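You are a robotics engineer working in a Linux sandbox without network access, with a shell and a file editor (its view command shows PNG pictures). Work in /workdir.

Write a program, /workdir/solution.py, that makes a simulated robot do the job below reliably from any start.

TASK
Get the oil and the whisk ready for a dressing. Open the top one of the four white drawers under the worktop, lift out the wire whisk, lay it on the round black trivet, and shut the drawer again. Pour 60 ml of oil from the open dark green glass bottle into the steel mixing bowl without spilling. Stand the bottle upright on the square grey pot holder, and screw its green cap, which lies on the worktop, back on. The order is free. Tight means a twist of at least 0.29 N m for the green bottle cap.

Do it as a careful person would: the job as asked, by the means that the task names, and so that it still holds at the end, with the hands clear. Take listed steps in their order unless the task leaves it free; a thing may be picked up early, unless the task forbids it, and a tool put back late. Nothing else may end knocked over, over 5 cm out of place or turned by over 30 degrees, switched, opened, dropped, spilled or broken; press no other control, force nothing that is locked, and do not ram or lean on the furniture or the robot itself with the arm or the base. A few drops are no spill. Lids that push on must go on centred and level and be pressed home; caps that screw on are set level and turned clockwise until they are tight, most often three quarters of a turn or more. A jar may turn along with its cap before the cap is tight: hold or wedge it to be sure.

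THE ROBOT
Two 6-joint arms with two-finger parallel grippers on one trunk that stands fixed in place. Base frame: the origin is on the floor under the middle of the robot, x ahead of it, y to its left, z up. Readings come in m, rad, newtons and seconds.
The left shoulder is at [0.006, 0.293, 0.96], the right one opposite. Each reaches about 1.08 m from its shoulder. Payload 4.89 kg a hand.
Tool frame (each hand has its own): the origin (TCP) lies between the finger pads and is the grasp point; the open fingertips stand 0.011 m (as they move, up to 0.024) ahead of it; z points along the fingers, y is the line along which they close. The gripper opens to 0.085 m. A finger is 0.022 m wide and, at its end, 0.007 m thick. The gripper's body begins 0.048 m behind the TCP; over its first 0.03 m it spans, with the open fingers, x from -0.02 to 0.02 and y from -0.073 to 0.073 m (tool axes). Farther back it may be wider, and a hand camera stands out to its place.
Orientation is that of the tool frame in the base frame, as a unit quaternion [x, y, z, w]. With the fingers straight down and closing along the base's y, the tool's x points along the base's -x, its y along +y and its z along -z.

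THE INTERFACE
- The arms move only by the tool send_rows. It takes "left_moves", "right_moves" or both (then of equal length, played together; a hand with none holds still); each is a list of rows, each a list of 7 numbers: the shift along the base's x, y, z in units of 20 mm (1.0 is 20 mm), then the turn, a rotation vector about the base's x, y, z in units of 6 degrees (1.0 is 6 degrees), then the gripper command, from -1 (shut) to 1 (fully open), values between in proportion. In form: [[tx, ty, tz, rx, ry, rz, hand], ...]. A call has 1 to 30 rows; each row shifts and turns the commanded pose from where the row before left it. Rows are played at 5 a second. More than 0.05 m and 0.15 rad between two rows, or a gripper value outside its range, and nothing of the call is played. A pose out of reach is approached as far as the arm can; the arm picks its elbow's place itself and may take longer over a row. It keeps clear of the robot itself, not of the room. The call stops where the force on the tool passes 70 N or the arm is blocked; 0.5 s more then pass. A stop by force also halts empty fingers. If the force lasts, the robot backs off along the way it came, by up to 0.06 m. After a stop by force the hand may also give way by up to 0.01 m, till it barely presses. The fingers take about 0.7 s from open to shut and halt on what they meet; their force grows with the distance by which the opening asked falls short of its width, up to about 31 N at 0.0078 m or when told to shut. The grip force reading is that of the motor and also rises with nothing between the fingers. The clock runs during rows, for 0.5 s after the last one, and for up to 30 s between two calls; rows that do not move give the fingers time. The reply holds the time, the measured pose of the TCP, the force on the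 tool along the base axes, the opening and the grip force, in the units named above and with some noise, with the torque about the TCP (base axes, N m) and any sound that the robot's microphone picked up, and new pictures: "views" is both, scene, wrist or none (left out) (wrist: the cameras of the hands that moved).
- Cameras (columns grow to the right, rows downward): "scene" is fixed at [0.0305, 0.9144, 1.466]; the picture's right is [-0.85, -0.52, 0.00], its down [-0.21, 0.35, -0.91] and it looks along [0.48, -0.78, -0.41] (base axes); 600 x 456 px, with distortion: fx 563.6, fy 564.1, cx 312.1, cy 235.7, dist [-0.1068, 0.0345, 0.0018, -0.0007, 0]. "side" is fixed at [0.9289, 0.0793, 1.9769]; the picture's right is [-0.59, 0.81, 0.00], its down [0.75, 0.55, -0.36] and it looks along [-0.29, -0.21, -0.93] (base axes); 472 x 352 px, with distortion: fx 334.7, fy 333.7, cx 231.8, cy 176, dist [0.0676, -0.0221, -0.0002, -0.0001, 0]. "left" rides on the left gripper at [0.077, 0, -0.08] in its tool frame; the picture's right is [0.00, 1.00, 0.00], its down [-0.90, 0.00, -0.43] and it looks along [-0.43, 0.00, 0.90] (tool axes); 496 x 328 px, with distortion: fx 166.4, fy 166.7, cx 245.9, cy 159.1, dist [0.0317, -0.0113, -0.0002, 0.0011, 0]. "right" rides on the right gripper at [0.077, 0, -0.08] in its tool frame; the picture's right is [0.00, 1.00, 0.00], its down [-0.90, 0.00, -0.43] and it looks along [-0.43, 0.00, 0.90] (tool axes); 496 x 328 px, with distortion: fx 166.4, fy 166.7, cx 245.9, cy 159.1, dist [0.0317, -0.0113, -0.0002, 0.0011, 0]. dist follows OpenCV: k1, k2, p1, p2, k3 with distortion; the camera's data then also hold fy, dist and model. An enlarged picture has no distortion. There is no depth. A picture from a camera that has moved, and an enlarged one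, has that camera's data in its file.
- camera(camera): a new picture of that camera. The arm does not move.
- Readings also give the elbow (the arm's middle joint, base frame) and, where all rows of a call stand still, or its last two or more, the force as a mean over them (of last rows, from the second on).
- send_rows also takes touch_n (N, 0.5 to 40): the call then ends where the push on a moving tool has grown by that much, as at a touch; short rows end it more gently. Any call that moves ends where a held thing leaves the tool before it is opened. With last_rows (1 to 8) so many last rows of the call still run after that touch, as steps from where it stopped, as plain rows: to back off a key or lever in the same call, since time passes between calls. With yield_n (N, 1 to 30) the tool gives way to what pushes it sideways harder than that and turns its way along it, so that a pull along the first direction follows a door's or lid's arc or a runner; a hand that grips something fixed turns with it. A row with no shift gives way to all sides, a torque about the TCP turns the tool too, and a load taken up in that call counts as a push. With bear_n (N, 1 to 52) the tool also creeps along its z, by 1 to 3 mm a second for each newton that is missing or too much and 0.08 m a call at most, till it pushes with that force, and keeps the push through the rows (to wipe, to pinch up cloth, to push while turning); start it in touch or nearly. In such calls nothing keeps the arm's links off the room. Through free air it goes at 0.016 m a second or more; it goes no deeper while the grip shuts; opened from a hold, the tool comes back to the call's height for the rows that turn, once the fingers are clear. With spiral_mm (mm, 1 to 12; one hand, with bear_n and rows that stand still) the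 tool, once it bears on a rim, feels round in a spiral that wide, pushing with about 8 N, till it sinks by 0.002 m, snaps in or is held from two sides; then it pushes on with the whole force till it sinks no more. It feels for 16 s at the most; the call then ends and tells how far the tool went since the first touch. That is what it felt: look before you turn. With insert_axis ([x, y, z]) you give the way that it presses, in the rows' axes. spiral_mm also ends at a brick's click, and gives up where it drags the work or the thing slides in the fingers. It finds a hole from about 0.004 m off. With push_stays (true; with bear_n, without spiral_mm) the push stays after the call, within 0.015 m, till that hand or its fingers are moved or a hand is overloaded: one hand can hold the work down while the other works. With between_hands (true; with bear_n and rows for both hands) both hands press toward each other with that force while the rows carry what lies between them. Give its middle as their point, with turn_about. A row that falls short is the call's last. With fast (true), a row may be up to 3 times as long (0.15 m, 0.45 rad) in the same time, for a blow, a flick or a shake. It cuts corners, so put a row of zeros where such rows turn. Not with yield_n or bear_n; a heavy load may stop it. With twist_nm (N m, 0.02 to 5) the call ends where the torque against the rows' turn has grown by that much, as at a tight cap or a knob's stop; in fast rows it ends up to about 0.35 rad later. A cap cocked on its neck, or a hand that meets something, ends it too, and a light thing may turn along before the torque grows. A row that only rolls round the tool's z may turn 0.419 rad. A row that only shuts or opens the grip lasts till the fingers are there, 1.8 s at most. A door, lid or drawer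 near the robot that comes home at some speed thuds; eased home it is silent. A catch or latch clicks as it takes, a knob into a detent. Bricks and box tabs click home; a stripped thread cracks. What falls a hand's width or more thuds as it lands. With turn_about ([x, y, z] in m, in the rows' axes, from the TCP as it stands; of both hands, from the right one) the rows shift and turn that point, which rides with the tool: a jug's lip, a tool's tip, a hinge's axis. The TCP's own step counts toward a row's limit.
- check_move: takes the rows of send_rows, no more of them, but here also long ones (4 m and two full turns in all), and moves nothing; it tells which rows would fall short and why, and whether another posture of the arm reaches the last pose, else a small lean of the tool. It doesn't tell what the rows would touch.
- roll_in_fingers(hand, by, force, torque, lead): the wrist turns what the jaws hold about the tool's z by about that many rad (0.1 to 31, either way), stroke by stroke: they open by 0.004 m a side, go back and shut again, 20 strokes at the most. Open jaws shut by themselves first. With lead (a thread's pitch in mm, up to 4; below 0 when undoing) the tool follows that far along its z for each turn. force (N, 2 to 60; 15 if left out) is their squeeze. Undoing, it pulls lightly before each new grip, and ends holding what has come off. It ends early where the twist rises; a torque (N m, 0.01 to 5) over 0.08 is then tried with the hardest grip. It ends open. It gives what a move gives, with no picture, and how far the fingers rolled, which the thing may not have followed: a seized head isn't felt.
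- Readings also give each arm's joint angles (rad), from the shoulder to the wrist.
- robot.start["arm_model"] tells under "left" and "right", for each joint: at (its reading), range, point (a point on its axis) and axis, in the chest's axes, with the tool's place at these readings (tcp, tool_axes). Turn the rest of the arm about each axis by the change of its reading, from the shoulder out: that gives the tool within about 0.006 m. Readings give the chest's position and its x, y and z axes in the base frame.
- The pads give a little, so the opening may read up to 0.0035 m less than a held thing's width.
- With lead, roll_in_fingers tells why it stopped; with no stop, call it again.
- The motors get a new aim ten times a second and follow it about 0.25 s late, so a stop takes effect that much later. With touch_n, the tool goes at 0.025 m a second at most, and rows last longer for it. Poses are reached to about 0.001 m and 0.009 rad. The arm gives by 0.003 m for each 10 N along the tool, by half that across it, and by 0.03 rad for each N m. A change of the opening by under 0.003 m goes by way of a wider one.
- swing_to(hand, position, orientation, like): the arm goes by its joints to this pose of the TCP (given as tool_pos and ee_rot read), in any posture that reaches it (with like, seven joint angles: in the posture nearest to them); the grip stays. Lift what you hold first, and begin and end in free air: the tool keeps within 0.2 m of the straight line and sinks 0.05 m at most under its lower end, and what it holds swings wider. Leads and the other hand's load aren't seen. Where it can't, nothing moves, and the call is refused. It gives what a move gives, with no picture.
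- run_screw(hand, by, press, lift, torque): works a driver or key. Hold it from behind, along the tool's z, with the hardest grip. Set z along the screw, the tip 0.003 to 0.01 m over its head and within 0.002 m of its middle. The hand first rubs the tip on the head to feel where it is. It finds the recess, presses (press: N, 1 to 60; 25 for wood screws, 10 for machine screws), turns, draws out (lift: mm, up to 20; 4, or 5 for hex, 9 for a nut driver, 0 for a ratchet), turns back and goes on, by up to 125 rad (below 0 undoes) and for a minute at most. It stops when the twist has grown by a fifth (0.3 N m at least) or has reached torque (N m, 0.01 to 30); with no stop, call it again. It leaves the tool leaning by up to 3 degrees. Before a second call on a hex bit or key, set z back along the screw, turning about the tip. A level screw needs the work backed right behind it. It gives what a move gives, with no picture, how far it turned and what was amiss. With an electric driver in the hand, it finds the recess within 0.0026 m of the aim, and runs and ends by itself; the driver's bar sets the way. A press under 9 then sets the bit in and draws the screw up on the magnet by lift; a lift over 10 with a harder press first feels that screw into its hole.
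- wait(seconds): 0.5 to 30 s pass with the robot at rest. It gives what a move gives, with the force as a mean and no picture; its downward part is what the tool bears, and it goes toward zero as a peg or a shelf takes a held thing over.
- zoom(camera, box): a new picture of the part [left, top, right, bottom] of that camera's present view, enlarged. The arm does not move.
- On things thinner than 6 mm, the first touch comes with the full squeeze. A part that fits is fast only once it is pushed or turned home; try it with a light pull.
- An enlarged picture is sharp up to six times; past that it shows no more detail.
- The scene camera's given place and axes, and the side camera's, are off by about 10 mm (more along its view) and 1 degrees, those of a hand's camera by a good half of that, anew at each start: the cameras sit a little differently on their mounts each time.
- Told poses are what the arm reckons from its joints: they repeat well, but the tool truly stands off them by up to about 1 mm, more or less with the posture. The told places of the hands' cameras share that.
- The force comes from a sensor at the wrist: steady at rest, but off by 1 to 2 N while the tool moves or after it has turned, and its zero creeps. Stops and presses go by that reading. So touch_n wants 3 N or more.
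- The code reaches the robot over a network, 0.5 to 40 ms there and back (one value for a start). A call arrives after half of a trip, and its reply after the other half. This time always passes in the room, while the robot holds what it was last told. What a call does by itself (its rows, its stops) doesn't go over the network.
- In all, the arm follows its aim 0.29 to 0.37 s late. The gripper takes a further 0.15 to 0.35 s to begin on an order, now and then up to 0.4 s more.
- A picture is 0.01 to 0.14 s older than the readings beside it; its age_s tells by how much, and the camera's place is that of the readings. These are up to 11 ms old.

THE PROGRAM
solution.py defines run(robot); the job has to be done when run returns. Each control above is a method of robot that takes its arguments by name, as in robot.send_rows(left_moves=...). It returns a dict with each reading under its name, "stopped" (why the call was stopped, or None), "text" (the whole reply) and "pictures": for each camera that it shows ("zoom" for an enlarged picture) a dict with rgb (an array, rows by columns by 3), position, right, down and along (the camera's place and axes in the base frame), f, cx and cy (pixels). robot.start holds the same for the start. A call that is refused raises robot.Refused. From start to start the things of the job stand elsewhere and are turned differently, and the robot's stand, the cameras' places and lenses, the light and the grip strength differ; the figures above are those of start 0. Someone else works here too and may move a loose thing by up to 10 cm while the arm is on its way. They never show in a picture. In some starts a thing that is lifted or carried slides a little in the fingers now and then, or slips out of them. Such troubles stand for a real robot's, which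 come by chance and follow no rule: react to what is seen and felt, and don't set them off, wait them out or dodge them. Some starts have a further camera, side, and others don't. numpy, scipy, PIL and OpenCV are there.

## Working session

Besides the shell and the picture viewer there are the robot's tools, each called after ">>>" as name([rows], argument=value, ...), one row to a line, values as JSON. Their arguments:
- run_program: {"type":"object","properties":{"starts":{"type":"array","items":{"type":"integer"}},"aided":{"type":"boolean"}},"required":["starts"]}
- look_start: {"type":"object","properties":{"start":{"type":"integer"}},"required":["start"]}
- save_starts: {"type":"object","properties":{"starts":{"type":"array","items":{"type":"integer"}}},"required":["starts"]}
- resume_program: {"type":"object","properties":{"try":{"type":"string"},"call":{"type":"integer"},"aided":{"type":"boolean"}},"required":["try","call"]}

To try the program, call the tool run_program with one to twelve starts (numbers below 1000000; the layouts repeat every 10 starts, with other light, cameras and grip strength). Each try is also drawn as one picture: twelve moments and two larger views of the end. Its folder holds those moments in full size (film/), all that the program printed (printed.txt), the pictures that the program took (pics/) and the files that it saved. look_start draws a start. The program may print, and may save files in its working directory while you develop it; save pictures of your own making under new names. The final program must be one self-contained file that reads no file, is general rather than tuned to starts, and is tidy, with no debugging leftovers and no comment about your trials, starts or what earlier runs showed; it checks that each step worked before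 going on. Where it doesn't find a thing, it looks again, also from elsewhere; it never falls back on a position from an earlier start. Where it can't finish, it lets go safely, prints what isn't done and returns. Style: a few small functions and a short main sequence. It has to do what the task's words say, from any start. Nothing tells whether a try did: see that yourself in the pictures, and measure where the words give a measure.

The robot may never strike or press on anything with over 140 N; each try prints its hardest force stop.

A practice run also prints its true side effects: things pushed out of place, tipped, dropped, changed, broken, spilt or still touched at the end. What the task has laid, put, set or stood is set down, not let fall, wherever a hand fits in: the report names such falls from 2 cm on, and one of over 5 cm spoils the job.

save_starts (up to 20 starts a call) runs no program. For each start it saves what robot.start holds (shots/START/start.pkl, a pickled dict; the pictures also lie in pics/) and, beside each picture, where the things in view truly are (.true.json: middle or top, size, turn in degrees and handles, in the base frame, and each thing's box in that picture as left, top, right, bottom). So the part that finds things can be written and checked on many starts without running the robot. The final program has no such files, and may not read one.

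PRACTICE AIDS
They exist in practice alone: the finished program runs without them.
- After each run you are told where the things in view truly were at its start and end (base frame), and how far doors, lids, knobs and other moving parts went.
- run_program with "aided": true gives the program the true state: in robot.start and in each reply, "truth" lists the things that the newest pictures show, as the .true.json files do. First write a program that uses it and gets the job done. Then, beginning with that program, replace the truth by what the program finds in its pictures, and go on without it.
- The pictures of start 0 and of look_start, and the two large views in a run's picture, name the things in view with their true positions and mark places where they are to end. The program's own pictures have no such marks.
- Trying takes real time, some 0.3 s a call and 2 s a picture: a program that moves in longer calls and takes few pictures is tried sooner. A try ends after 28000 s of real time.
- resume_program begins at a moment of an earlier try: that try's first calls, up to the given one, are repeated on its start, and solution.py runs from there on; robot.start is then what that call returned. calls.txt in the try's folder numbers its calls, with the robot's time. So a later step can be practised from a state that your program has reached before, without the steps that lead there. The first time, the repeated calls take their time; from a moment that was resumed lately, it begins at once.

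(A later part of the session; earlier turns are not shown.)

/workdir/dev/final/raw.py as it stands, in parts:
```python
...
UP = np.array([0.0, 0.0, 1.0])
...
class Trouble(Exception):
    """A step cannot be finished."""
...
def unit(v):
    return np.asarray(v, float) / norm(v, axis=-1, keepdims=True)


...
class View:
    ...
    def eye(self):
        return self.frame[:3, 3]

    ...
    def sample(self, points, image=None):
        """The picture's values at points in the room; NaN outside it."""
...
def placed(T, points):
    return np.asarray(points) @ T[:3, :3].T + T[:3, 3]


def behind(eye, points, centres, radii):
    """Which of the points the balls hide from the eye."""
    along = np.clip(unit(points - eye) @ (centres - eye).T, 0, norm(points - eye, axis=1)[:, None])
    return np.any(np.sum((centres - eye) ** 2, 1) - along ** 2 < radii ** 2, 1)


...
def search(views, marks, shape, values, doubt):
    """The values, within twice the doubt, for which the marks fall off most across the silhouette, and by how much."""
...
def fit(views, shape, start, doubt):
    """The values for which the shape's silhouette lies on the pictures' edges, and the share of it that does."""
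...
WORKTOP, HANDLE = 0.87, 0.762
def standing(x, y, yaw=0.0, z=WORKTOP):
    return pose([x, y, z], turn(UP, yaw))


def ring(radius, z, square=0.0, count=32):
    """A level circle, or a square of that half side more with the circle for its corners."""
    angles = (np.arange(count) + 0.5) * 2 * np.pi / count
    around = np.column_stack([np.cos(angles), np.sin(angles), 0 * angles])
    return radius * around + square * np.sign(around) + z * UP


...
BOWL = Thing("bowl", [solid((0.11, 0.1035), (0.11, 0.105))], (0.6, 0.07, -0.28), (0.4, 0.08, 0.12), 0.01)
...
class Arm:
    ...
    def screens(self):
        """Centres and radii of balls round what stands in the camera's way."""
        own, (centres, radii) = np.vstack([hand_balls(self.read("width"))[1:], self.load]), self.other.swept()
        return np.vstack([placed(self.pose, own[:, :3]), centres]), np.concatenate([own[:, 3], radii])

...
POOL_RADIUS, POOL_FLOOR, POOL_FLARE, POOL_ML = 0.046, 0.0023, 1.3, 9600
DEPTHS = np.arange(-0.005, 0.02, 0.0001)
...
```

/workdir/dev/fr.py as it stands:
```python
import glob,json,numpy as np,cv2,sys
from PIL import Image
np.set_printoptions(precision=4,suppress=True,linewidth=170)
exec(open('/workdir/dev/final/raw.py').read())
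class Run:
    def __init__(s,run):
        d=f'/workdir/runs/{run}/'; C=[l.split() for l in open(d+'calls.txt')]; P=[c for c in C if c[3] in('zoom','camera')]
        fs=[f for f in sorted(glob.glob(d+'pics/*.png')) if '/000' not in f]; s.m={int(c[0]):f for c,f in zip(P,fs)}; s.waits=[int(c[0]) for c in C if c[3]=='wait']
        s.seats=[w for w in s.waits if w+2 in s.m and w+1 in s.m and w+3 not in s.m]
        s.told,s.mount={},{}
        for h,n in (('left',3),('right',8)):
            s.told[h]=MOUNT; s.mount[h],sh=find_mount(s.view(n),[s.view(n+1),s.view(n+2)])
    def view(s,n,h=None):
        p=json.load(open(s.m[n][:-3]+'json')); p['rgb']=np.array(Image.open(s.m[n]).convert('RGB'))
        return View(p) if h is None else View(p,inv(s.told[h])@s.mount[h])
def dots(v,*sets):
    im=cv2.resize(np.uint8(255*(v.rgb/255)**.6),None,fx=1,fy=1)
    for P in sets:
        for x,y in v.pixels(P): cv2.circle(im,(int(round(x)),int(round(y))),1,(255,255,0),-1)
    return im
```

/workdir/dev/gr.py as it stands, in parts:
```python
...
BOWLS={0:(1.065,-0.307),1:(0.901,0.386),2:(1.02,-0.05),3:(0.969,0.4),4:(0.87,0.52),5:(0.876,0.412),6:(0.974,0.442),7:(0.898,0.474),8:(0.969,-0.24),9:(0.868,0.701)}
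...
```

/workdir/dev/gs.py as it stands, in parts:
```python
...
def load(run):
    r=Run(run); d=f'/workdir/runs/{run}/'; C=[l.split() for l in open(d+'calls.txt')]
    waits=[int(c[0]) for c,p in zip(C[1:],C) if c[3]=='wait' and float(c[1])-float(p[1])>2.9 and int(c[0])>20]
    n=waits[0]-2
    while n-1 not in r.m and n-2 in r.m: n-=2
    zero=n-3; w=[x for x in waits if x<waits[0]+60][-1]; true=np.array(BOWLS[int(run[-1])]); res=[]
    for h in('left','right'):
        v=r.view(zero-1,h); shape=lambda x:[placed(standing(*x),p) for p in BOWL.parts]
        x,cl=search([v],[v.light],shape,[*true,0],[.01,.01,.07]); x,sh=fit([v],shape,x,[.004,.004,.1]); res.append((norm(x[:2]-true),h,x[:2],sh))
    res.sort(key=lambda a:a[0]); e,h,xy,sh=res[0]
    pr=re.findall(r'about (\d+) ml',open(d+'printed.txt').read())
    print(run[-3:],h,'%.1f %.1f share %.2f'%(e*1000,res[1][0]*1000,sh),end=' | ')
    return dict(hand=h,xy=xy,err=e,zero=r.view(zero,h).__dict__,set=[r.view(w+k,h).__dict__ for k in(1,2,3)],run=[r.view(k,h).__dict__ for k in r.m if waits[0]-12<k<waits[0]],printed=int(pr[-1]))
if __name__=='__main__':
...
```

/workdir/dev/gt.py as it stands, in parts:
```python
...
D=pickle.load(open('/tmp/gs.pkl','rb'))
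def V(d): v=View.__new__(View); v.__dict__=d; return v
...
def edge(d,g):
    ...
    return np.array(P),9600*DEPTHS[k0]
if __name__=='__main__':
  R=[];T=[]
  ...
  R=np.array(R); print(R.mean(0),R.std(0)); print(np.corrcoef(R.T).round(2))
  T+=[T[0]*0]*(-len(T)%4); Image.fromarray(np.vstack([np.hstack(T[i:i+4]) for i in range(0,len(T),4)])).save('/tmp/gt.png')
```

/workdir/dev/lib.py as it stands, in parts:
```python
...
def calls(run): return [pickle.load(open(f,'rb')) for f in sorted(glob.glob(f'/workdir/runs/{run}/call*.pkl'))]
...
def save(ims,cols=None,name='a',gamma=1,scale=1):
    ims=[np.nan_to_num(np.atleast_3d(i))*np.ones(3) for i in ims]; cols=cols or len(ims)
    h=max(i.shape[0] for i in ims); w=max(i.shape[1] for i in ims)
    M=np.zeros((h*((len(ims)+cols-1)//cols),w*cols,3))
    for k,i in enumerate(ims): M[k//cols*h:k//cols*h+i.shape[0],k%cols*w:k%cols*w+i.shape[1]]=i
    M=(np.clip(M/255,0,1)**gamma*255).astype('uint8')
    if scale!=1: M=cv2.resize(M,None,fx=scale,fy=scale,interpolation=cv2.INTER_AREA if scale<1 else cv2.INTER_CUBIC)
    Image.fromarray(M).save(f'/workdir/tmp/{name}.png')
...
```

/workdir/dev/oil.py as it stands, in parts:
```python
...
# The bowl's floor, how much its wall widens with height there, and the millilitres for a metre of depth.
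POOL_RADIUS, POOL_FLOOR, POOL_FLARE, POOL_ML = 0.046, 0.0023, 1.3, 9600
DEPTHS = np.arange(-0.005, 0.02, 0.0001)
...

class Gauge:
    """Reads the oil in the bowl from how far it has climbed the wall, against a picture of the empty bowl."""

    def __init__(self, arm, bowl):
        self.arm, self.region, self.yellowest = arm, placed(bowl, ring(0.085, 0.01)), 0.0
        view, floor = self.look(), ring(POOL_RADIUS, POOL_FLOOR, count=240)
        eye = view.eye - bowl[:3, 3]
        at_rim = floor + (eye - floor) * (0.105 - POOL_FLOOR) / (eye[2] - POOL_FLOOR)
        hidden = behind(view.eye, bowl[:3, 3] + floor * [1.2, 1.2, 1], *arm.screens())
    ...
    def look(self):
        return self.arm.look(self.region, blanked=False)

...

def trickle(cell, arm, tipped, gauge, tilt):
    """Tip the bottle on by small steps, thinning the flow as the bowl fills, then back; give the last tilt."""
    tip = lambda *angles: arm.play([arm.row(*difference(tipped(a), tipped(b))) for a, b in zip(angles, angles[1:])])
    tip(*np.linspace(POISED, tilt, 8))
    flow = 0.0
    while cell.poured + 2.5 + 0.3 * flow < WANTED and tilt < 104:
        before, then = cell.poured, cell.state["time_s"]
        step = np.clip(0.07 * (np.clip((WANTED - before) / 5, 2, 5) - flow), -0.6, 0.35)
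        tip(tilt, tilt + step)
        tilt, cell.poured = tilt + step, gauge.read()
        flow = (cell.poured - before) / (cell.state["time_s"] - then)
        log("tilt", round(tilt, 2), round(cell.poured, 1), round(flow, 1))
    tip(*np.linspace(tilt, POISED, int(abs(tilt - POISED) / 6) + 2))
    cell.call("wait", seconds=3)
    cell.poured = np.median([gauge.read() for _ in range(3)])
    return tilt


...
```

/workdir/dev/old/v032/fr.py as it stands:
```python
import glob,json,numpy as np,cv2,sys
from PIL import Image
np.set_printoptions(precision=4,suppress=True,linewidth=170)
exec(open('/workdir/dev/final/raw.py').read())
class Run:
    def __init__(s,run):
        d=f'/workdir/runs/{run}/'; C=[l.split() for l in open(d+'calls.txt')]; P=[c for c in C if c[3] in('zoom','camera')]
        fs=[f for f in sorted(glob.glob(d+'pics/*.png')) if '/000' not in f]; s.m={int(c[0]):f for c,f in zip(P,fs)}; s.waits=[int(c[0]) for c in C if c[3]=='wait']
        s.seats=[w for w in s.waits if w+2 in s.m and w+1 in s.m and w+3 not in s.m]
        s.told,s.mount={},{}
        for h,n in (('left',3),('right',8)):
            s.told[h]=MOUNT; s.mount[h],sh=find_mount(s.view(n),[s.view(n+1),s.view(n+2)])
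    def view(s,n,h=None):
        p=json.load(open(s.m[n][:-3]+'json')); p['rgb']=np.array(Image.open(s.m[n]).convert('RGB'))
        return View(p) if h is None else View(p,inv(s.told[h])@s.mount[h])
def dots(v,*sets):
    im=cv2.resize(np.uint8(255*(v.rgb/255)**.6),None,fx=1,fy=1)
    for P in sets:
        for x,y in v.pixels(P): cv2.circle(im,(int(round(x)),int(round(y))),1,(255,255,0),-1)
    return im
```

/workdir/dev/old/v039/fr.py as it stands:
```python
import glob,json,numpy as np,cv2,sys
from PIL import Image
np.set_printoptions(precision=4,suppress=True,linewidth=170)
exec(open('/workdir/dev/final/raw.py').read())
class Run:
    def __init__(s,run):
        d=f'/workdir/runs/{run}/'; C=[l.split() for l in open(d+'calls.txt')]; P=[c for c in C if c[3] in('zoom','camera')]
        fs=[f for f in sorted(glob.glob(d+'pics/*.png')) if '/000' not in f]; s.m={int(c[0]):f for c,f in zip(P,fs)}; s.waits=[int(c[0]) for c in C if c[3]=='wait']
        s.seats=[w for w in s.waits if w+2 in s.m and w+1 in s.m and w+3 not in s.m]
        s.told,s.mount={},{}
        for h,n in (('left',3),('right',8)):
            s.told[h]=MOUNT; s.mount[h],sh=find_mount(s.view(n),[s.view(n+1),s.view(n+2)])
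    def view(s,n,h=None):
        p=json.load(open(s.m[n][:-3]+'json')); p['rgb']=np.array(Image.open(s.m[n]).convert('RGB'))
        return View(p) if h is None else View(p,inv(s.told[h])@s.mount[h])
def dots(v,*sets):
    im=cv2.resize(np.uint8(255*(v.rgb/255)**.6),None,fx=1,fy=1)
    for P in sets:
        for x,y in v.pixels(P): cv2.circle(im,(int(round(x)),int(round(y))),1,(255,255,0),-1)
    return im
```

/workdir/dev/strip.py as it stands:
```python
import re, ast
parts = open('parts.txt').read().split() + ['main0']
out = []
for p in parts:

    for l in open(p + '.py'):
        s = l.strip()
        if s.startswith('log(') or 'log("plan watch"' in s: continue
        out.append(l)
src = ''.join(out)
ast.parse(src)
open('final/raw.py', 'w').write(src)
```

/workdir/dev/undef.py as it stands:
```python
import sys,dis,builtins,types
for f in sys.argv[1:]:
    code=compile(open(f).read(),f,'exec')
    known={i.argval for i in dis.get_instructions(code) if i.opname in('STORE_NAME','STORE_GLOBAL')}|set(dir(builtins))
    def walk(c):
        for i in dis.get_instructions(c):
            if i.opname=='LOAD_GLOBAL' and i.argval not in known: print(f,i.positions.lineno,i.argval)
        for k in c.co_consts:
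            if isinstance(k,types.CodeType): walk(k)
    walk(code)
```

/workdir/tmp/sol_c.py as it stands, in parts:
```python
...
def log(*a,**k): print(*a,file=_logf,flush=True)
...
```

```bash
cd /workdir/dev; cat > gw.py <<'E'
from fr import *
rows=[]
for run,ws in (('013_start45',(57,156,226,308)),('013_start54',(58,155,225,313)),('013_start59',(58,157,231,319))):
    r=Run(run); ims=[]
    for w in ws:
        for k in (w,w+1,w+3):
            if k in r.m: ims.append(cv2.resize(np.uint8(r.view(k).rgb),(160,120)))
            else: ims.append(np.zeros((120,160,3),np.uint8))
    rows.append(np.hstack(ims))
Image.fromarray(np.vstack(rows)).save('/tmp/gw.png')
E
python3 gw.py
```

```text
(no output)
```

View /tmp/gw.png

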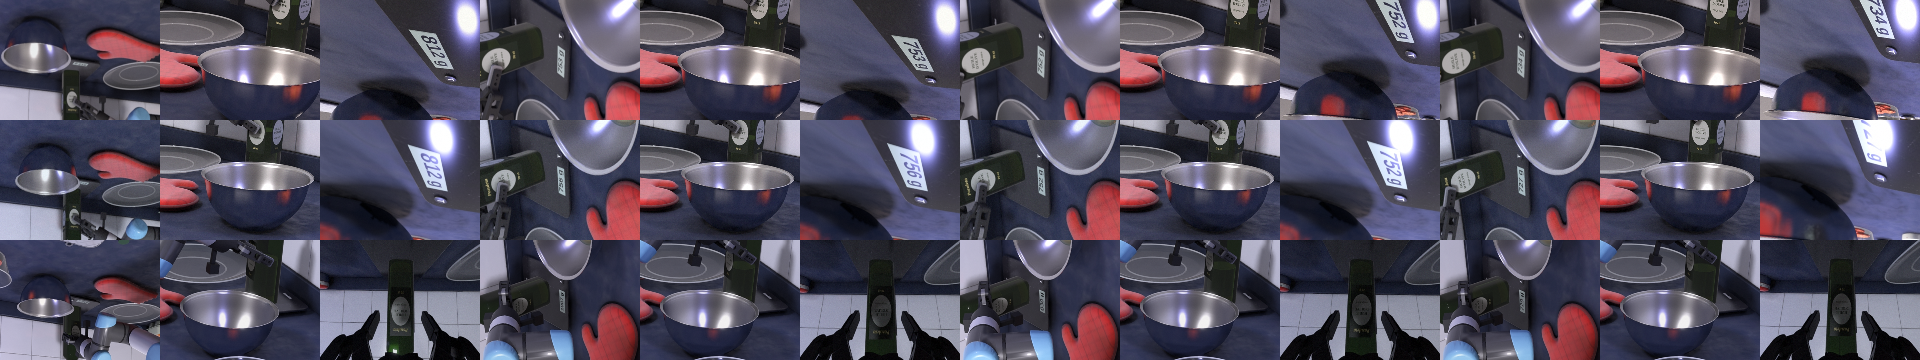

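```bash
cd /workdir/dev; cat > gw2.py <<'E'
from gr import *
import pickle
r=Run('013_start59'); ims=[]
for w in (157,231,319):
    im=np.uint8(r.view(w).rgb); h,wd=im.shape[:2]; ims.append(cv2.resize(np.rot90(im[h//2-70:h//2+70,wd//2-70:wd//2+70]).copy(),(420,420),interpolation=cv2.INTER_CUBIC))
Image.fromarray(np.hstack(ims)).save('/tmp/gw.png')
W={}
for run,ws in (('013_start45',(146,216,298)),('013_start54',(145,215,303)),('013_start59',(147,221,309))):
    r=Run(run); n=ws[0]-2
    while n-1 not in r.m and n-2 in r.m: n-=2
    print(run,n,[k for k in r.m if n-6<k<n+4]); zero=n
    for i,w in enumerate(ws):
        W[run+'_%d'%i]=dict(xy=np.array(BOWLS[int(run[-1])]),rim=r.view(zero-1,'right').__dict__,zero=r.view(zero,'right').__dict__,set=[r.view(w+k,'right').__dict__ for k in(1,2,3)],run=[r.view(k,'right').__dict__ for k in r.m if w-12<k<w])
        print(norm(r.view(w+1).eye-r.view(zero).eye),end=' ')
pickle.dump(W,open('/tmp/gw.pkl','wb'))
E
python3 gw2.py; sed -i "s/return dict(hand=h,/return dict(rim=r.view(zero-1,h).__dict__,hand=h,/" gs.py; python3 gs.py '03[29]_*' '02[567]_*' >/dev/null; cat > gu.py <<'E'
from gt import *
T=[]
for run in sorted(D,key=lambda r:(r[-1],r[-3:]))[::2]:
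    d=D[run]; v=V(d['rim']); c=d['xy']; away=unit((np.r_[c,0]-v.eye)[:2])
    a=np.radians(np.arange(-180,180,.5))+np.arctan2(away[1],away[0]); rr=np.arange(0.117,0.097,-0.0002)
    G=np.dstack([c[0]+rr[:,None]*np.cos(a),c[1]+rr[:,None]*np.sin(a),WORKTOP+0.105+0*rr[:,None]+0*a])
    t=np.uint8(np.nan_to_num(v.sample(G))).copy(); t[35,::12]=(255,0,0); t[60,::12]=(255,0,0); cv2.putText(t,run[-3:]+' %d'%v.focal[0],(2,12),0,.45,(255,255,0)); T.append(t)
T+=[T[0]*0]*(-len(T)%2); Image.fromarray(np.vstack([np.hstack(T[i:i+2]) for i in range(0,len(T),2)])).save('/tmp/gt.png')
E
python3 gu.py
```

```text
013_start45 72 [68, 71, 72, 74]
9.999999999998899e-05 9.999999999998899e-05 0.00019999999999997797 013_start54 73 [69, 72, 73, 75]
0.0 0.0 9.999999999998899e-05 013_start59 73 [69, 72, 73, 75]
0.00014142135623729392 0.00014142135623729392 0.00014142135623729392 
```

View /tmp/gw.png

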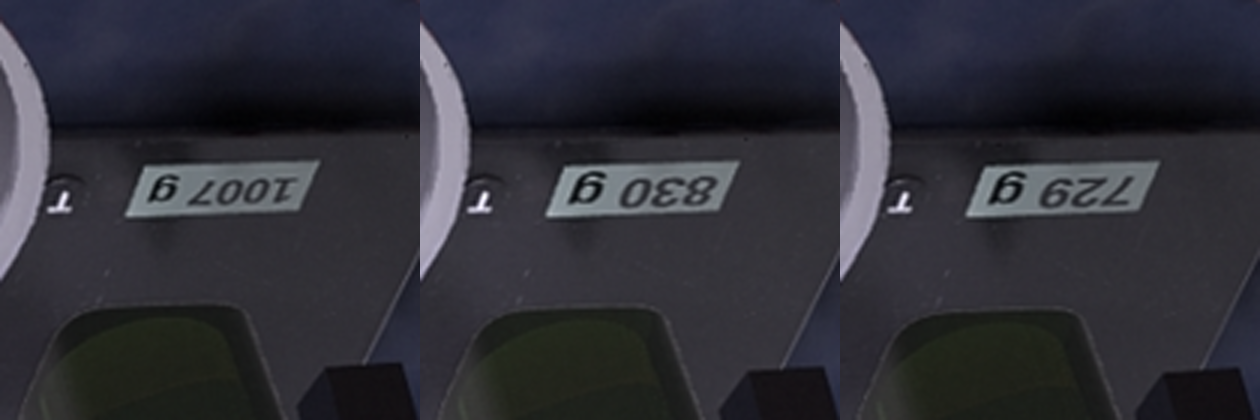

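View /tmp/gt.png

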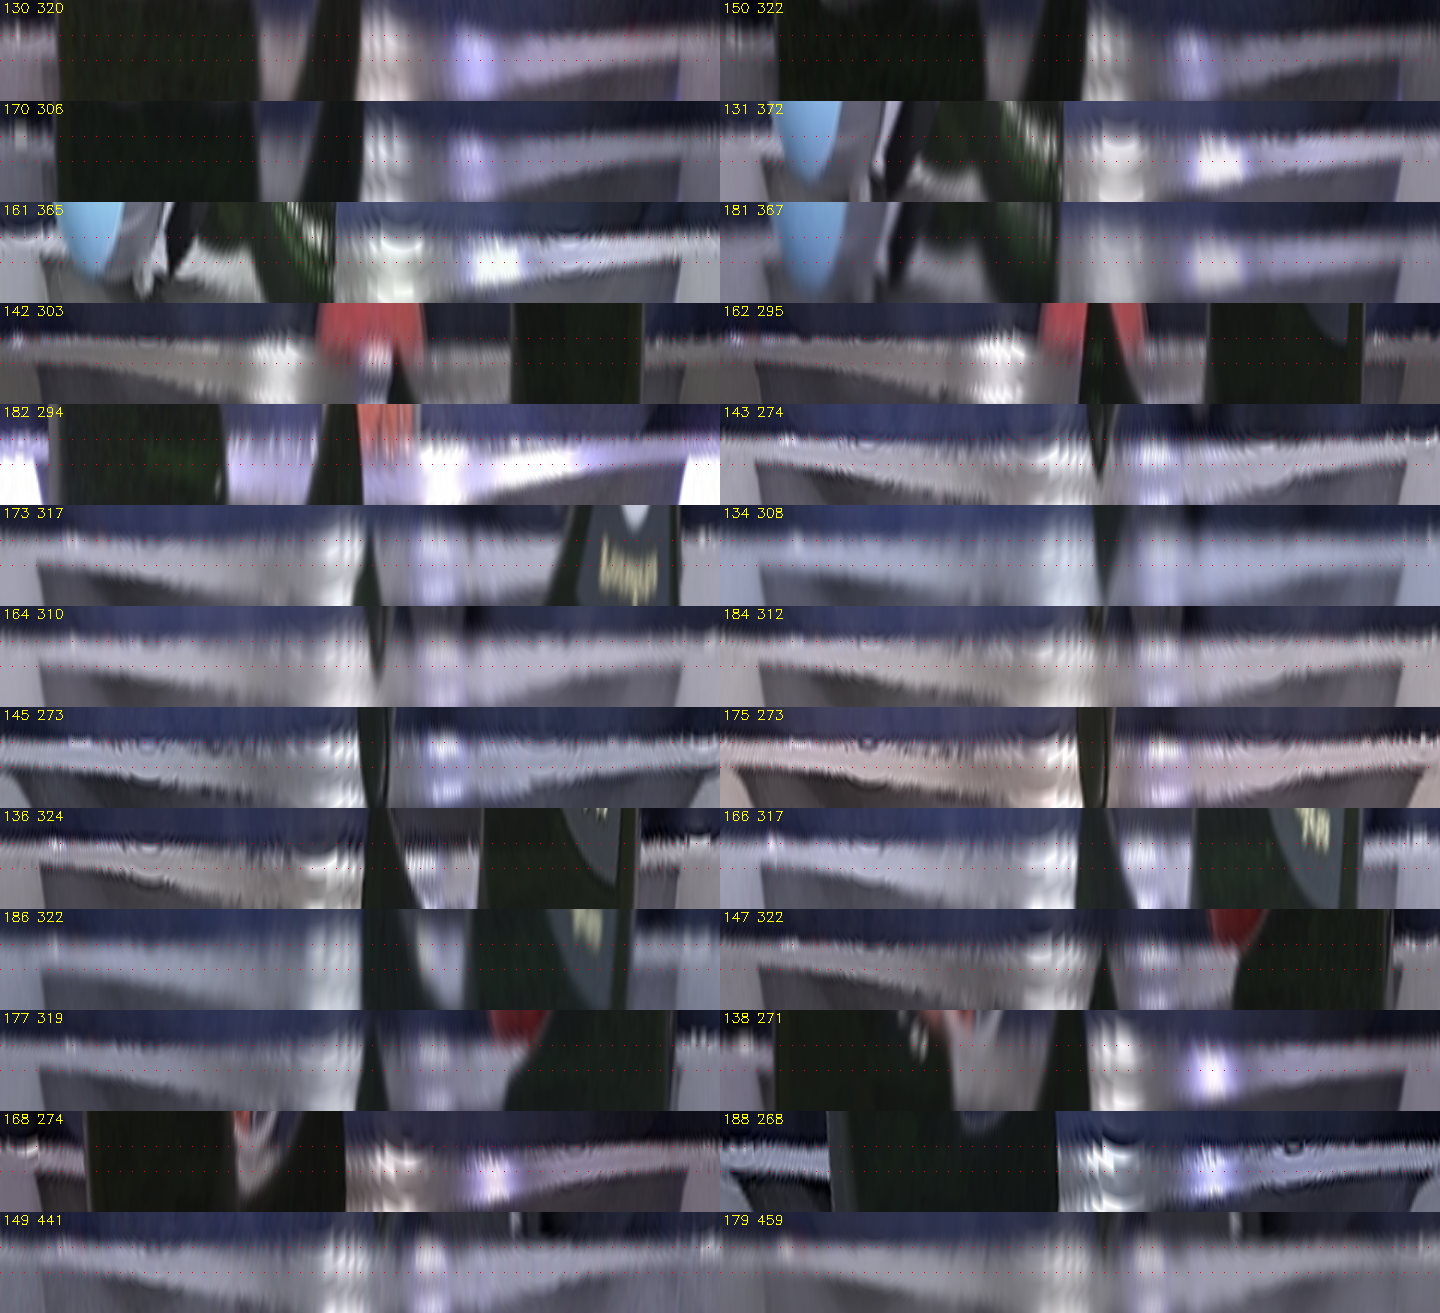

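```bash
cd /workdir/dev; grep -n "    def look(self, points" -A14 final/raw.py; grep -n "^def fit" -A34 final/raw.py; cat > gv.py <<'E'
from gt import *
W=pickle.load(open('/tmp/gw.pkl','rb'))
G={'013_start45_0':59,'013_start45_1':60,'013_start45_2':78,'013_start54_0':56,'013_start54_1':60,'013_start54_2':85,'013_start59_2':83}
shape=lambda x:[placed(standing(*x),p) for p in BOWL.parts]
def rimfits(d):
    v=V(d['rim']); x,_=search([v],[v.light],shape,[*d['xy'],0],[.01,.01,.07]); a,_=fit([v],shape,x,[.004,.004,.1])
    b,sh=fit([V(d['zero'])],shape,a[:2],[.002,.002]); return a[:2],b[:2],sh
def measure(d,xy):
    e=V(d['zero']).eye; mid=np.r_[xy,WORKTOP]; floor=ring(POOL_RADIUS,POOL_FLOOR,count=240); eye=e-mid
    floor=floor[norm((floor+(eye-floor)*(0.105-POOL_FLOOR)/(eye[2]-POOL_FLOOR))[:,:2],axis=1)<0.102]
    wall=mid+floor+DEPTHS[:,None,None]*(POOL_FLARE*unit(floor*[1,1,0])+UP); em=V(d['zero']).sample(wall)
    ok=np.nan_to_num(em[125,:,2])>35; g=types.SimpleNamespace(wall=wall[:,ok],empty=em[:,ok]); P,ml=edge(d,g)
    def res(x):
        z=WORKTOP+POOL_FLOOR+x[2]; Q=e+(P-e)*((z-e[2])/(P[:,2]-e[2]))[:,None]
        return norm(Q[:,:2]-xy-x[:2],axis=1)-(POOL_RADIUS+POOL_FLARE*x[2])
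    f=least_squares(res,[0,0,.006],loss='cauchy',f_scale=.0003)
    c=np.nan_to_num(np.log((V(d['run'][-1]).sample(g.wall)+8)/(g.empty+8))); c-=c[-30:].mean(0)
    yl=np.median(c[...,1]-c[...,2],1); y0=yl[:30].mean()
    runs=[DEPTHS[p].max(initial=0)*9600 for p in (norm(np.median(c,1),axis=1)>0.16,np.median(norm(c,axis=2),1)>0.16,yl>0.07,yl>0.15*y0,yl>0.25*y0)]
    return ml,9600*f.x[2],1000*f.x[:2]@unit(-eye[:2]),*runs,y0
if __name__=='__main__':
  for run in G:
    d=W[run]; a,b,sh=rimfits(d); print(run,'true %.1f'%(G[run]/.915),np.round(measure(d,a)[:3],1),np.round(measure(d,b)[:3],1),round(sh,2))
  R=[]
  for run in sorted(D,key=lambda r:(r[-1],r[-3:])):
    d=D[run]; a,b,sh=rimfits(d); R.append((measure(d,a),measure(d,b))); print(run[-3:],np.round(R[-1][1][:3],1),round(sh,2),end=' | ')
  R=np.array(R); print()
  for k in (0,1):
    r=R[:,k]; ok=r[:,-1]>0.25; print('gauge-free %.1f +- %.1f  shift %.2f +- %.2f'%((r[:,0]-r[:,1]).mean(),(r[:,0]-r[:,1]).std(),r[:,2].mean(),r[:,2].std()),'set-run',(r[ok,:1]-r[ok,3:8]).mean(0),(r[ok,:1]-r[ok,3:8]).std(0))
E
python3 gv.py
```

```text
801:    def look(self, points, blanked=True):
802-        """A picture enlarged on the points, with the arms blanked out."""
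803-        lens = self.lens()
804-        size = np.array(lens.rgb.shape[1::-1])
805-        pixels = np.clip(lens.pixels(points).reshape(-1, 2), 0, size)
806-        half = size * max(np.max(np.ptp(pixels, axis=0) / size) / 2, 1 / 12)
807-        middle = np.clip((pixels.max(0) + pixels.min(0)) / 2, half, size - half)
808-        view = self.picture([*middle - half, *middle + half] if half[0] < 0.45 * size[0] else None)
809-        if blanked:
810-            view.blank(*self.screens(), norm(points - view.eye, axis=-1).mean())
811-        return view
812-
813-    def seize(self, name, way_in, widths, lift=(), load=NO_LOAD):
814-        """Feel the way in, shut the fingers on a thing, check its width and lift it."""
815-        self.way_out, self.spread = [inv(way_in[-1]) @ T for T in way_in[-2::-1]], self.opening
383:def fit(views, shape, start, doubt):
384-    """The values for which the shape's silhouette lies on the pictures' edges, and the share of it that does."""
385-    start, doubt = np.array(start, float), np.array(doubt, float)
386-    values = start
387-    for reach in (3, 3, 2, 2):
388-        traces = [traced(view, shape, values, doubt) for view in views]
389-        slopes = np.vstack([np.einsum("ni,nij->nj", normals, shifts) for _, normals, shifts in traces])
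390-        if len(slopes) < 12:
391-            return values, 0.0
392-        offsets, clarity = np.hstack([edges_across(view, pixels, normals, reach)
393-                                      for view, (pixels, normals, _) in zip(views, traces) if len(pixels)])
394-        step = np.zeros(len(values))
395-        for scale in (reach / 2, reach / 4, reach / 4):
396-            trust = clarity / (scale + (offsets - slopes @ step) ** 2 / scale) ** 2
397-            pull = slopes.T @ (trust * offsets) - (values - start) / doubt
398-            step = np.linalg.solve(slopes.T * trust @ slopes + np.eye(len(step)), pull)
399-        values = values + doubt * step
400-    return values, np.mean(clarity * (np.abs(offsets - slopes @ step) < 1.2))
401-
402-
403-def find_circles(view, near, circles, reach):
404-    """The centre, within reach of the given one, that lays level circles on the picture's edges, and how well."""
405-    image = blur(np.sqrt(view.rgb), 1)
406-    across = norm(near - view.eye) / view.focal[0] * 1.5 * unit(circles * [1, 1, 0])
407-    for reach, step in ((reach, 0.0005), (np.minimum(reach, 0.0012), 0.00015)):
408-        centres = near + np.array(list(product(*(np.arange(-r, r + 1e-9, step) for r in reach))))
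409-        inner, outer = (view.sample(centres[:, None] + circles + side * across, image) for side in (-1, 1))
410-        scores = np.nan_to_num(np.tanh(norm(outer - inner, axis=2))).mean(1)
411-        near = centres[scores.argmax()]
412-    return near, scores.max()
413-
414-
415-# ---- The camera's mount ----------------------------------------------------------------------------------------------
416-
417-# Edges of one open finger that the hand's camera sees, each by its two ends in the tool's frame.
013_start45_0 true 64.5 [65.3 65.5  0.7] [65.3 65.8 -0.2] 0.98
013_start45_1 true 65.6 [70.1 66.7  0.8] [67.2 66.6 -0.1] 0.98
013_start45_2 true 85.2 [85.4 82.2  1.1] [83.5 82.2  0.2] 0.98
013_start54_0 true 61.2 [66.2 63.9  0.9] [64.3 63.9  0.2] 0.95
013_start54_1 true 65.6 [71.  68.1  1. ] [69.1 68.1  0.3] 0.95
013_start54_2 true 92.9 [93.1 89.7  1.3] [91.2 89.7  0.6] 0.95
013_start59_2 true 90.7 [90.2 87.2  0.7] [87.4 87.2 -0.2] 0.78
130 [59.5 55.   0.8] 0.81 | 140 [58.6 55.2  0.7] 0.8 | 150 [58.6 54.8  0.8] 0.82 | 160 [54.7 52.2  0.4] 0.77 | 170 [56.6 56.2 -0.2] 0.81 | 180 [57.6 55.8  0.1] 0.82 | 131 [65.3 63.3  0.2] 0.84 | 141 [63.4 61.9 -0. ] 0.65 | 161 [59.5 58.2  0. ] 0.84 | 171 [68.2 65.4  0.4] 0.79 | 181 [56.6 53.1  0.3] 0.8 | 132 [56.6 57.5 -0.4] 0.95 | 142 [68.2 68.2 -0.2] 0.82 | 152 [59.5 60.1 -0.3] 0.97 | 162 [59.5 60.4 -0.4] 0.84 | 172 [66.2 66.3 -0.4] 0.91 | 182 [54.7 57.4 -0.5] 0.93 | 133 [64.3 63.   0.1] 0.95 | 143 [62.4 62.4 -0.2] 0.89 | 163 [60.5 59.8 -0.2] 0.95 | 173 [62.4 64.1  0.3] 0.71 | 183 [63.4 65.7  0.3] 0.63 | 134 [65.3 64.9 -0.1] 0.86 | 144 [61.4 60.1  0.2] 0.88 | 164 [64.3 62.9  0.3] 0.91 | 174 [63.4 66.5 -0.5] 0.78 | 184 [62.4 61.7  0.1] 0.97 | 135 [58.6 55.9  0.8] 0.85 | 145 [61.4 60.5 -0. ] 0.88 | 165 [60.5 59.9 -0.2] 1.0 | 175 [57.6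 57.4 -0.4] 0.97 | 185 [59.5 58.9 -0.1] 0.96 | 136 [54.7 56.2 -0.7] 0.6 | 146 [66.2 64.8  0.5] 0.9 | 166 [63.4 63.4  0.3] 0.87 | 176 [56.6 56.2  0.2] 0.82 | 186 [60.5 58.3  0.5] 0.67 | 137 [67.2 66.1  0. ] 0.87 | 147 [60.5 61.  -0.2] 0.81 | 167 [61.4 60.8 -0.1] 0.86 | 177 [65.3 66.7 -0.3] 0.8 | 187 [68.2 63.7 -0. ] 0.9 | 138 [73.  72.   0.4] 0.79 | 148 [73.  74.6 -0.6] 0.82 | 168 [54.7 52.5  0.1] 0.81 | 178 [73.  73.5 -0.4] 0.85 | 188 [59.5 57.9 -0.2] 0.91 | 139 [67.2 66.   0.5] 1.0 | 149 [65.3 65.   0.2] 1.0 | 169 [62.4 61.9  0.1] 1.0 | 179 [65.3 64.   0.5] 0.98 | 189 [59.5 58.9  0.2] 0.99 | 
gauge-free 1.5 +- 1.9  shift 0.46 +- 0.48 set-run [18.1616 14.7918 13.2833 13.44   16.4963] [2.167  2.3509 1.6267 1.6908 1.946 ]
gauge-free 0.8 +- 1.7  shift 0.05 +- 0.37 set-run [18.0049 15.2816 13.4204 13.6163 16.5943] [1.7832 2.2853 1.5454 1.4341 1.6797]
```

```bash
cd /workdir/dev; python3 - <<'E'
s=open('oil.py').read()
a=s.index('class Gauge'); b=s.index('def trickle')
s=s[:a]+'''def wall_lines(arm, view, bowl):
    """Lines up the bowl's wall, placed by its rim, whose feet show past the rim and the arms and don't glare."""
    rim = lambda values: [placed(standing(*values), BOWL.corners)]
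    values, share = fit([view, arm.look(placed(bowl, ring(0.12, 0.105)))], rim, bowl[:2, 3], [0.002, 0.002])
    middle, floor = standing(*values)[:3, 3], ring(POOL_RADIUS, POOL_FLOOR, count=240)
    at_rim = floor + (view.eye - middle - floor) * (0.105 - POOL_FLOOR) / (view.eye[2] - WORKTOP - POOL_FLOOR)
    hidden = (norm(at_rim[:, :2], axis=1) > 0.102) | behind(view.eye, middle + floor * [1.2, 1.2, 1], *arm.screens())
    floor = floor[~hidden & (view.sample(middle + floor * [0.9, 0.9, 1])[:, 2] < 235)]
    log("zero", len(floor), round(share, 2), *(middle - bowl[:3, 3]))
    if len(floor) < 30 or share < 0.4:
        arm.cell.poor_sight = [middle + 0.3 * unit(view.eye - middle)]
        raise Trouble("the bowl's floor glares or doesn't show")
    return middle + floor + DEPTHS[:, None, None] * (POOL_FLARE * unit(floor * [1, 1, 0]) + UP)


class Gauge:
    """Reads the oil in the bowl from how far it has climbed the wall, against a picture of the empty bowl."""

    def __init__(self, arm, bowl):
        self.look, self.yellowest = partial(arm.look, placed(bowl, ring(0.085, 0.01)), blanked=False), 0.0
        view = self.look()
        self.wall = wall_lines(arm, view, bowl)
        self.empty = view.sample(self.wall)

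    def read(self):
        """Millilitres. While oil runs in, the pool is yellower and its clear edge doesn't show."""
        change = np.nan_to_num(np.log((self.look().sample(self.wall) + 8) / (self.empty + 8)))
        change -= change[-30:].mean(0)
        yellow = np.median(change @ [0, 1, -1], 1)
        self.yellowest = max(self.yellowest, yellow[:30].mean())
        log("oil", round(yellow[:30].mean(), 2))
        if self.yellowest < 0.07:
            return 0.0
        if yellow[:30].mean() > 0.7 * self.yellowest:
            return POOL_ML * (DEPTHS[yellow > 0.07].max(initial=0) + 0.00115)
        return POOL_ML * DEPTHS[np.median(norm(change, axis=2), 1) > 0.16].max(initial=0)


'''+s[b:]
s=s.replace('1.3, 9600','1.3, 9150')
open('oil.py','w').write(s)
E
python3 strip.py; awk 'length>120' final/raw.py; python3 undef.py final/raw.py; cat > gx.py <<'E'
from gr import *
import pickle
D=pickle.load(open('/tmp/gs.pkl','rb')); S=[]
for run in sorted(D,key=lambda r:(r[-1],r[-3:])):
    d=D[run]; r=Run(run); h=d['hand']; C=[l.split() for l in open(f'/workdir/runs/{run}/calls.txt')]
    waits=[int(c[0]) for c,p in zip(C[1:],C) if c[3]=='wait' and float(c[1])-float(p[1])>2.9 and int(c[0])>20]
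    n=waits[0]-2
    while n-1 not in r.m and n-2 in r.m: n-=2
    zero=n-3; cur=[zero]
    arm=types.SimpleNamespace(look=lambda *a,**k:r.view(cur[0],h),screens=lambda:(np.array([[9.,9,9]]),np.array([.001])),cell=types.SimpleNamespace())
    g=Gauge(arm,standing(*d['xy'])); o=[]
    for k in [k for k in r.m if zero<k<waits[0]+4]: cur[0]=k; o.append(g.read())
    o=np.array(o); k0=np.argmax(o>0); dd=np.diff(o[k0:-3]); S.append((o[-4],np.median(o[-3:])))
    print(run[-3:],g.wall.shape[1],'%.2f first %.0f d %.0f..%.0f'%(g.yellowest,o[k0],dd.min(),dd.max()),o[-5:].round().astype(int),end=' | ' if len(S)%3 else '\n')
S=np.array(S); print(S.mean(0),(S[:,1]-S[:,0]).std())
E
python3 gx.py
```

```text
130 109 0.43 first 11 d -1..12 [52 55 56 56 56] | 140 107 0.40 first 11 d 0..10 [50 54 56 56 56] | 150 104 0.42 first 11 d -3..16 [53 55 56 56 56]
160 107 0.38 first 11 d 0..9 [36 45 52 53 52] | 170 110 0.42 first 11 d -1..11 [50 52 54 54 54] | 180 107 0.42 first 17 d -1..13 [49 53 55 55 55]
131 146 0.51 first 11 d 0..13 [58 61 62 62 62] | 141 147 0.51 first 11 d -4..14 [54 56 59 59 60] | 161 141 0.48 first 11 d -2..13 [51 55 58 57 57]
171 141 0.51 first 11 d -2..11 [61 64 65 65 65] | 181 141 0.47 first 11 d -1..11 [51 52 53 53 54] | 132 153 0.34 first 11 d -2..11 [52 51 55 54 54]
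142 154 0.39 first 11 d -1..18 [60 62 65 65 65] | 152 159 0.39 first 11 d 0..19 [54 56 56 57 56] | 162 155 0.37 first 11 d 0..14 [53 54 57 57 57]
172 159 0.34 first 11 d -2..16 [56 57 60 60 60] | 182 88 0.38 first 11 d -7..13 [47 51 54 53 54] | 133 157 0.57 first 11 d -2..14 [56 58 61 61 61]
143 156 0.56 first 11 d -1..10 [56 58 59 59 59] | 163 156 0.56 first 11 d 0..23 [56 57 58 57 57] | 173 154 0.50 first 11 d -5..12 [55 58 59 59 59]
183 151 0.52 first 11 d -1..8 [54 56 60 60 60] | 134 149 0.57 first 11 d 0..14 [57 61 62 62 61] | 144 148 0.56 first 11 d -1..13 [55 56 59 59 59]
164 147 0.54 first 11 d 0..9 [56 58 61 61 61] | 174 147 0.53 first 19 d -1..6 [54 57 60 61 60] | 184 148 0.55 first 11 d 0..9 [56 57 59 59 59]
135 161 0.45 first 11 d -3..10 [54 55 56 56 56] | 145 219 0.55 first 11 d 0..18 [55 57 59 59 59] | 165 215 0.55 first 11 d -1..16 [55 57 58 58 58]
175 204 0.55 first 11 d -1..14 [54 55 55 55 55] | 185 213 0.55 first 11 d -2..17 [55 56 57 57 57] | 136 133 0.47 first 11 d -1..8 [49 52 52 52 52]
146 140 0.57 first 11 d -1..17 [60 61 64 64 63] | 166 128 0.48 first 22 d -1..13 [56 58 60 59 59] | 176 129 0.47 first 11 d -1..15 [52 53 54 54 54]
186 127 0.47 first 11 d 0..9 [52 55 58 58 58] | 137 146 0.47 first 11 d -1..16 [57 60 64 64 64] | 147 151 0.48 first 11 d -1..17 [55 57 58 58 58]
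167 152 0.46 first 11 d 0..12 [53 54 59 59 59] | 177 149 0.48 first 11 d 0..15 [55 59 61 62 62] | 187 149 0.45 first 22 d 0..14 [56 60 64 64 65]
138 151 0.56 first 11 d -1..15 [63 65 67 68 68] | 148 156 0.52 first 11 d -3..11 [65 65 69 69 69] | 168 157 0.53 first 11 d -1..11 [49 51 52 52 52]
178 152 0.54 first 11 d -1..13 [64 63 70 70 70] | 188 213 0.55 first 15 d -1..16 [54 55 56 56 57] | 139 103 0.45 first 11 d 0..7 [59 61 64 64 64]
149 102 0.45 first 11 d -1..16 [56 58 63 64 63] | 169 105 0.45 first 11 d -2..14 [54 59 60 60 60] | 179 100 0.44 first 11 d -1..11 [58 59 63 62 62]
189 94 0.40 first 11 d -9..8 [45 54 57 58 58] | [56.7476 58.9999] 1.6319899107491433
```

```bash
cd /workdir/dev; python3 - <<'E'
s=open('gx.py').read()
s=s[:s.index("    for k in [k for k in r.m if zero<k<waits[0]+4]")]+'''    for k in [k for k in r.m if zero<k<waits[0]+4]:
        cur[0]=k; c=np.nan_to_num(np.log((g.look().sample(g.wall)+8)/(g.empty+8))); c-=c[-30:].mean(0); o.append(np.c_[np.median(c,1),np.median(c@[0,1,-1],1),np.median(norm(c,axis=2),1),np.median(c@[.5,.5,-1],1)])
    S.append((run[-3:],np.array(o)))
pickle.dump(S,open('/tmp/gy.pkl','wb'))
'''
exec(s)
E
cat > gy.py <<'E'
import pickle,numpy as np
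from numpy.linalg import norm
np.set_printoptions(linewidth=200,suppress=True,precision=2)
S=pickle.load(open('/tmp/gy.pkl','rb')); DEPTHS = np.arange(-0.005, 0.02, 0.0001)
M={'old':lambda p:norm(p[:,:3],axis=1)>0.16,'y07':lambda p:p[:,3]>0.07,'y05':lambda p:p[:,3]>0.05,'y10':lambda p:p[:,3]>0.1,'ym07':lambda p:p[:,1]-p[:,2]>0.07,'rg07':lambda p:p[:,5]>0.07,'or':lambda p:(p[:,3]>0.07)|(norm(p[:,:3],axis=1)>0.16),'or2':lambda p:(p[:,3]>0.09)|(norm(p[:,:3],axis=1)>0.16)}
for n,f in M.items():
    A=[];E=[]
    for run,o in S:
        y=o[:,:30,3].mean(1); st=9150*np.median([DEPTHS[p[:,4]>0.16].max() for p in o[-3:]])
        ml=np.array([9150*DEPTHS[f(p)].max(initial=0) for p in o[:-3]]); run_=(y>0.7*np.maximum.accumulate(y))[:-3]
        t=np.arange(len(ml)); k=(t>len(ml)-9)&run_&(ml>10)
        if k.sum()>5 and run_[-1]:
            E.append(np.abs(ml[k]-np.polyval(np.polyfit(t[k],ml[k],2),t[k])).max()); A.append(st-ml[-1])
        if run in('160','189','182') and n in('old','y07','or'): print(' ',run,n,ml[-12:].round(),run_[-12:]*1,round(st))
    print(n,'offset %.1f +- %.2f max %.1f'%(np.mean(A),np.std(A),np.max(A)),'rough %.2f max %.1f'%(np.mean(E),np.max(E)))
print(max(np.abs(o[:-3,150:,3]).max() for _,o in S))
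E
python3 gy.py
```

```text
  160 old [ 0.  0.  0.  0.  5. 10. 13. 14. 19. 20. 23. 34.] [0 1 1 1 1 1 1 1 1 1 1 1] 52
  182 old [11. 11. 11. 11. 19. 19. 21. 26. 30. 32. 35. 38.] [1 1 1 1 1 1 1 1 1 1 1 1] 54
  189 old [19. 21. 24. 29. 36. 37. 38. 39. 39. 54. 32. 39.] [1 1 1 1 1 1 1 1 1 0 1 1] 58
old offset 17.1 +- 1.90 max 21.0 rough 1.91 max 5.2
  160 y07 [ 0.  0.  0.  0.  4. 11. 14. 15. 22. 23. 26. 35.] [0 1 1 1 1 1 1 1 1 1 1 1] 52
  182 y07 [14. 14. 14. 15. 21. 21. 25. 27. 33. 35. 37. 40.] [1 1 1 1 1 1 1 1 1 1 1 1] 54
  189 y07 [24. 24. 26. 33. 38. 41. 40. 41. 42. 38. 35. 43.] [1 1 1 1 1 1 1 1 1 0 1 1] 58
y07 offset 12.8 +- 1.65 max 17.4 rough 1.82 max 5.4
y05 offset 11.4 +- 1.55 max 16.5 rough 1.79 max 5.4
y10 offset 14.7 +- 1.73 max 18.3 rough 1.78 max 5.4
ym07 offset 13.7 +- 1.81 max 17.4 rough 1.91 max 5.5
rg07 offset 12.8 +- 1.64 max 17.4 rough 1.75 max 5.4
  160 or [ 0.  0.  0.  0.  5. 11. 14. 15. 22. 23. 26. 35.] [0 1 1 1 1 1 1 1 1 1 1 1] 52
  182 or [14. 14. 14. 15. 21. 21. 25. 27. 33. 35. 37. 40.] [1 1 1 1 1 1 1 1 1 1 1 1] 54
  189 or [24. 24. 26. 33. 38. 41. 40. 41. 42. 54. 35. 43.] [1 1 1 1 1 1 1 1 1 0 1 1] 58
or offset 12.8 +- 1.65 max 17.4 rough 1.82 max 5.4
or2 offset 14.0 +- 1.71 max 18.3 rough 1.79 max 5.4
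0.013858973979949951
```

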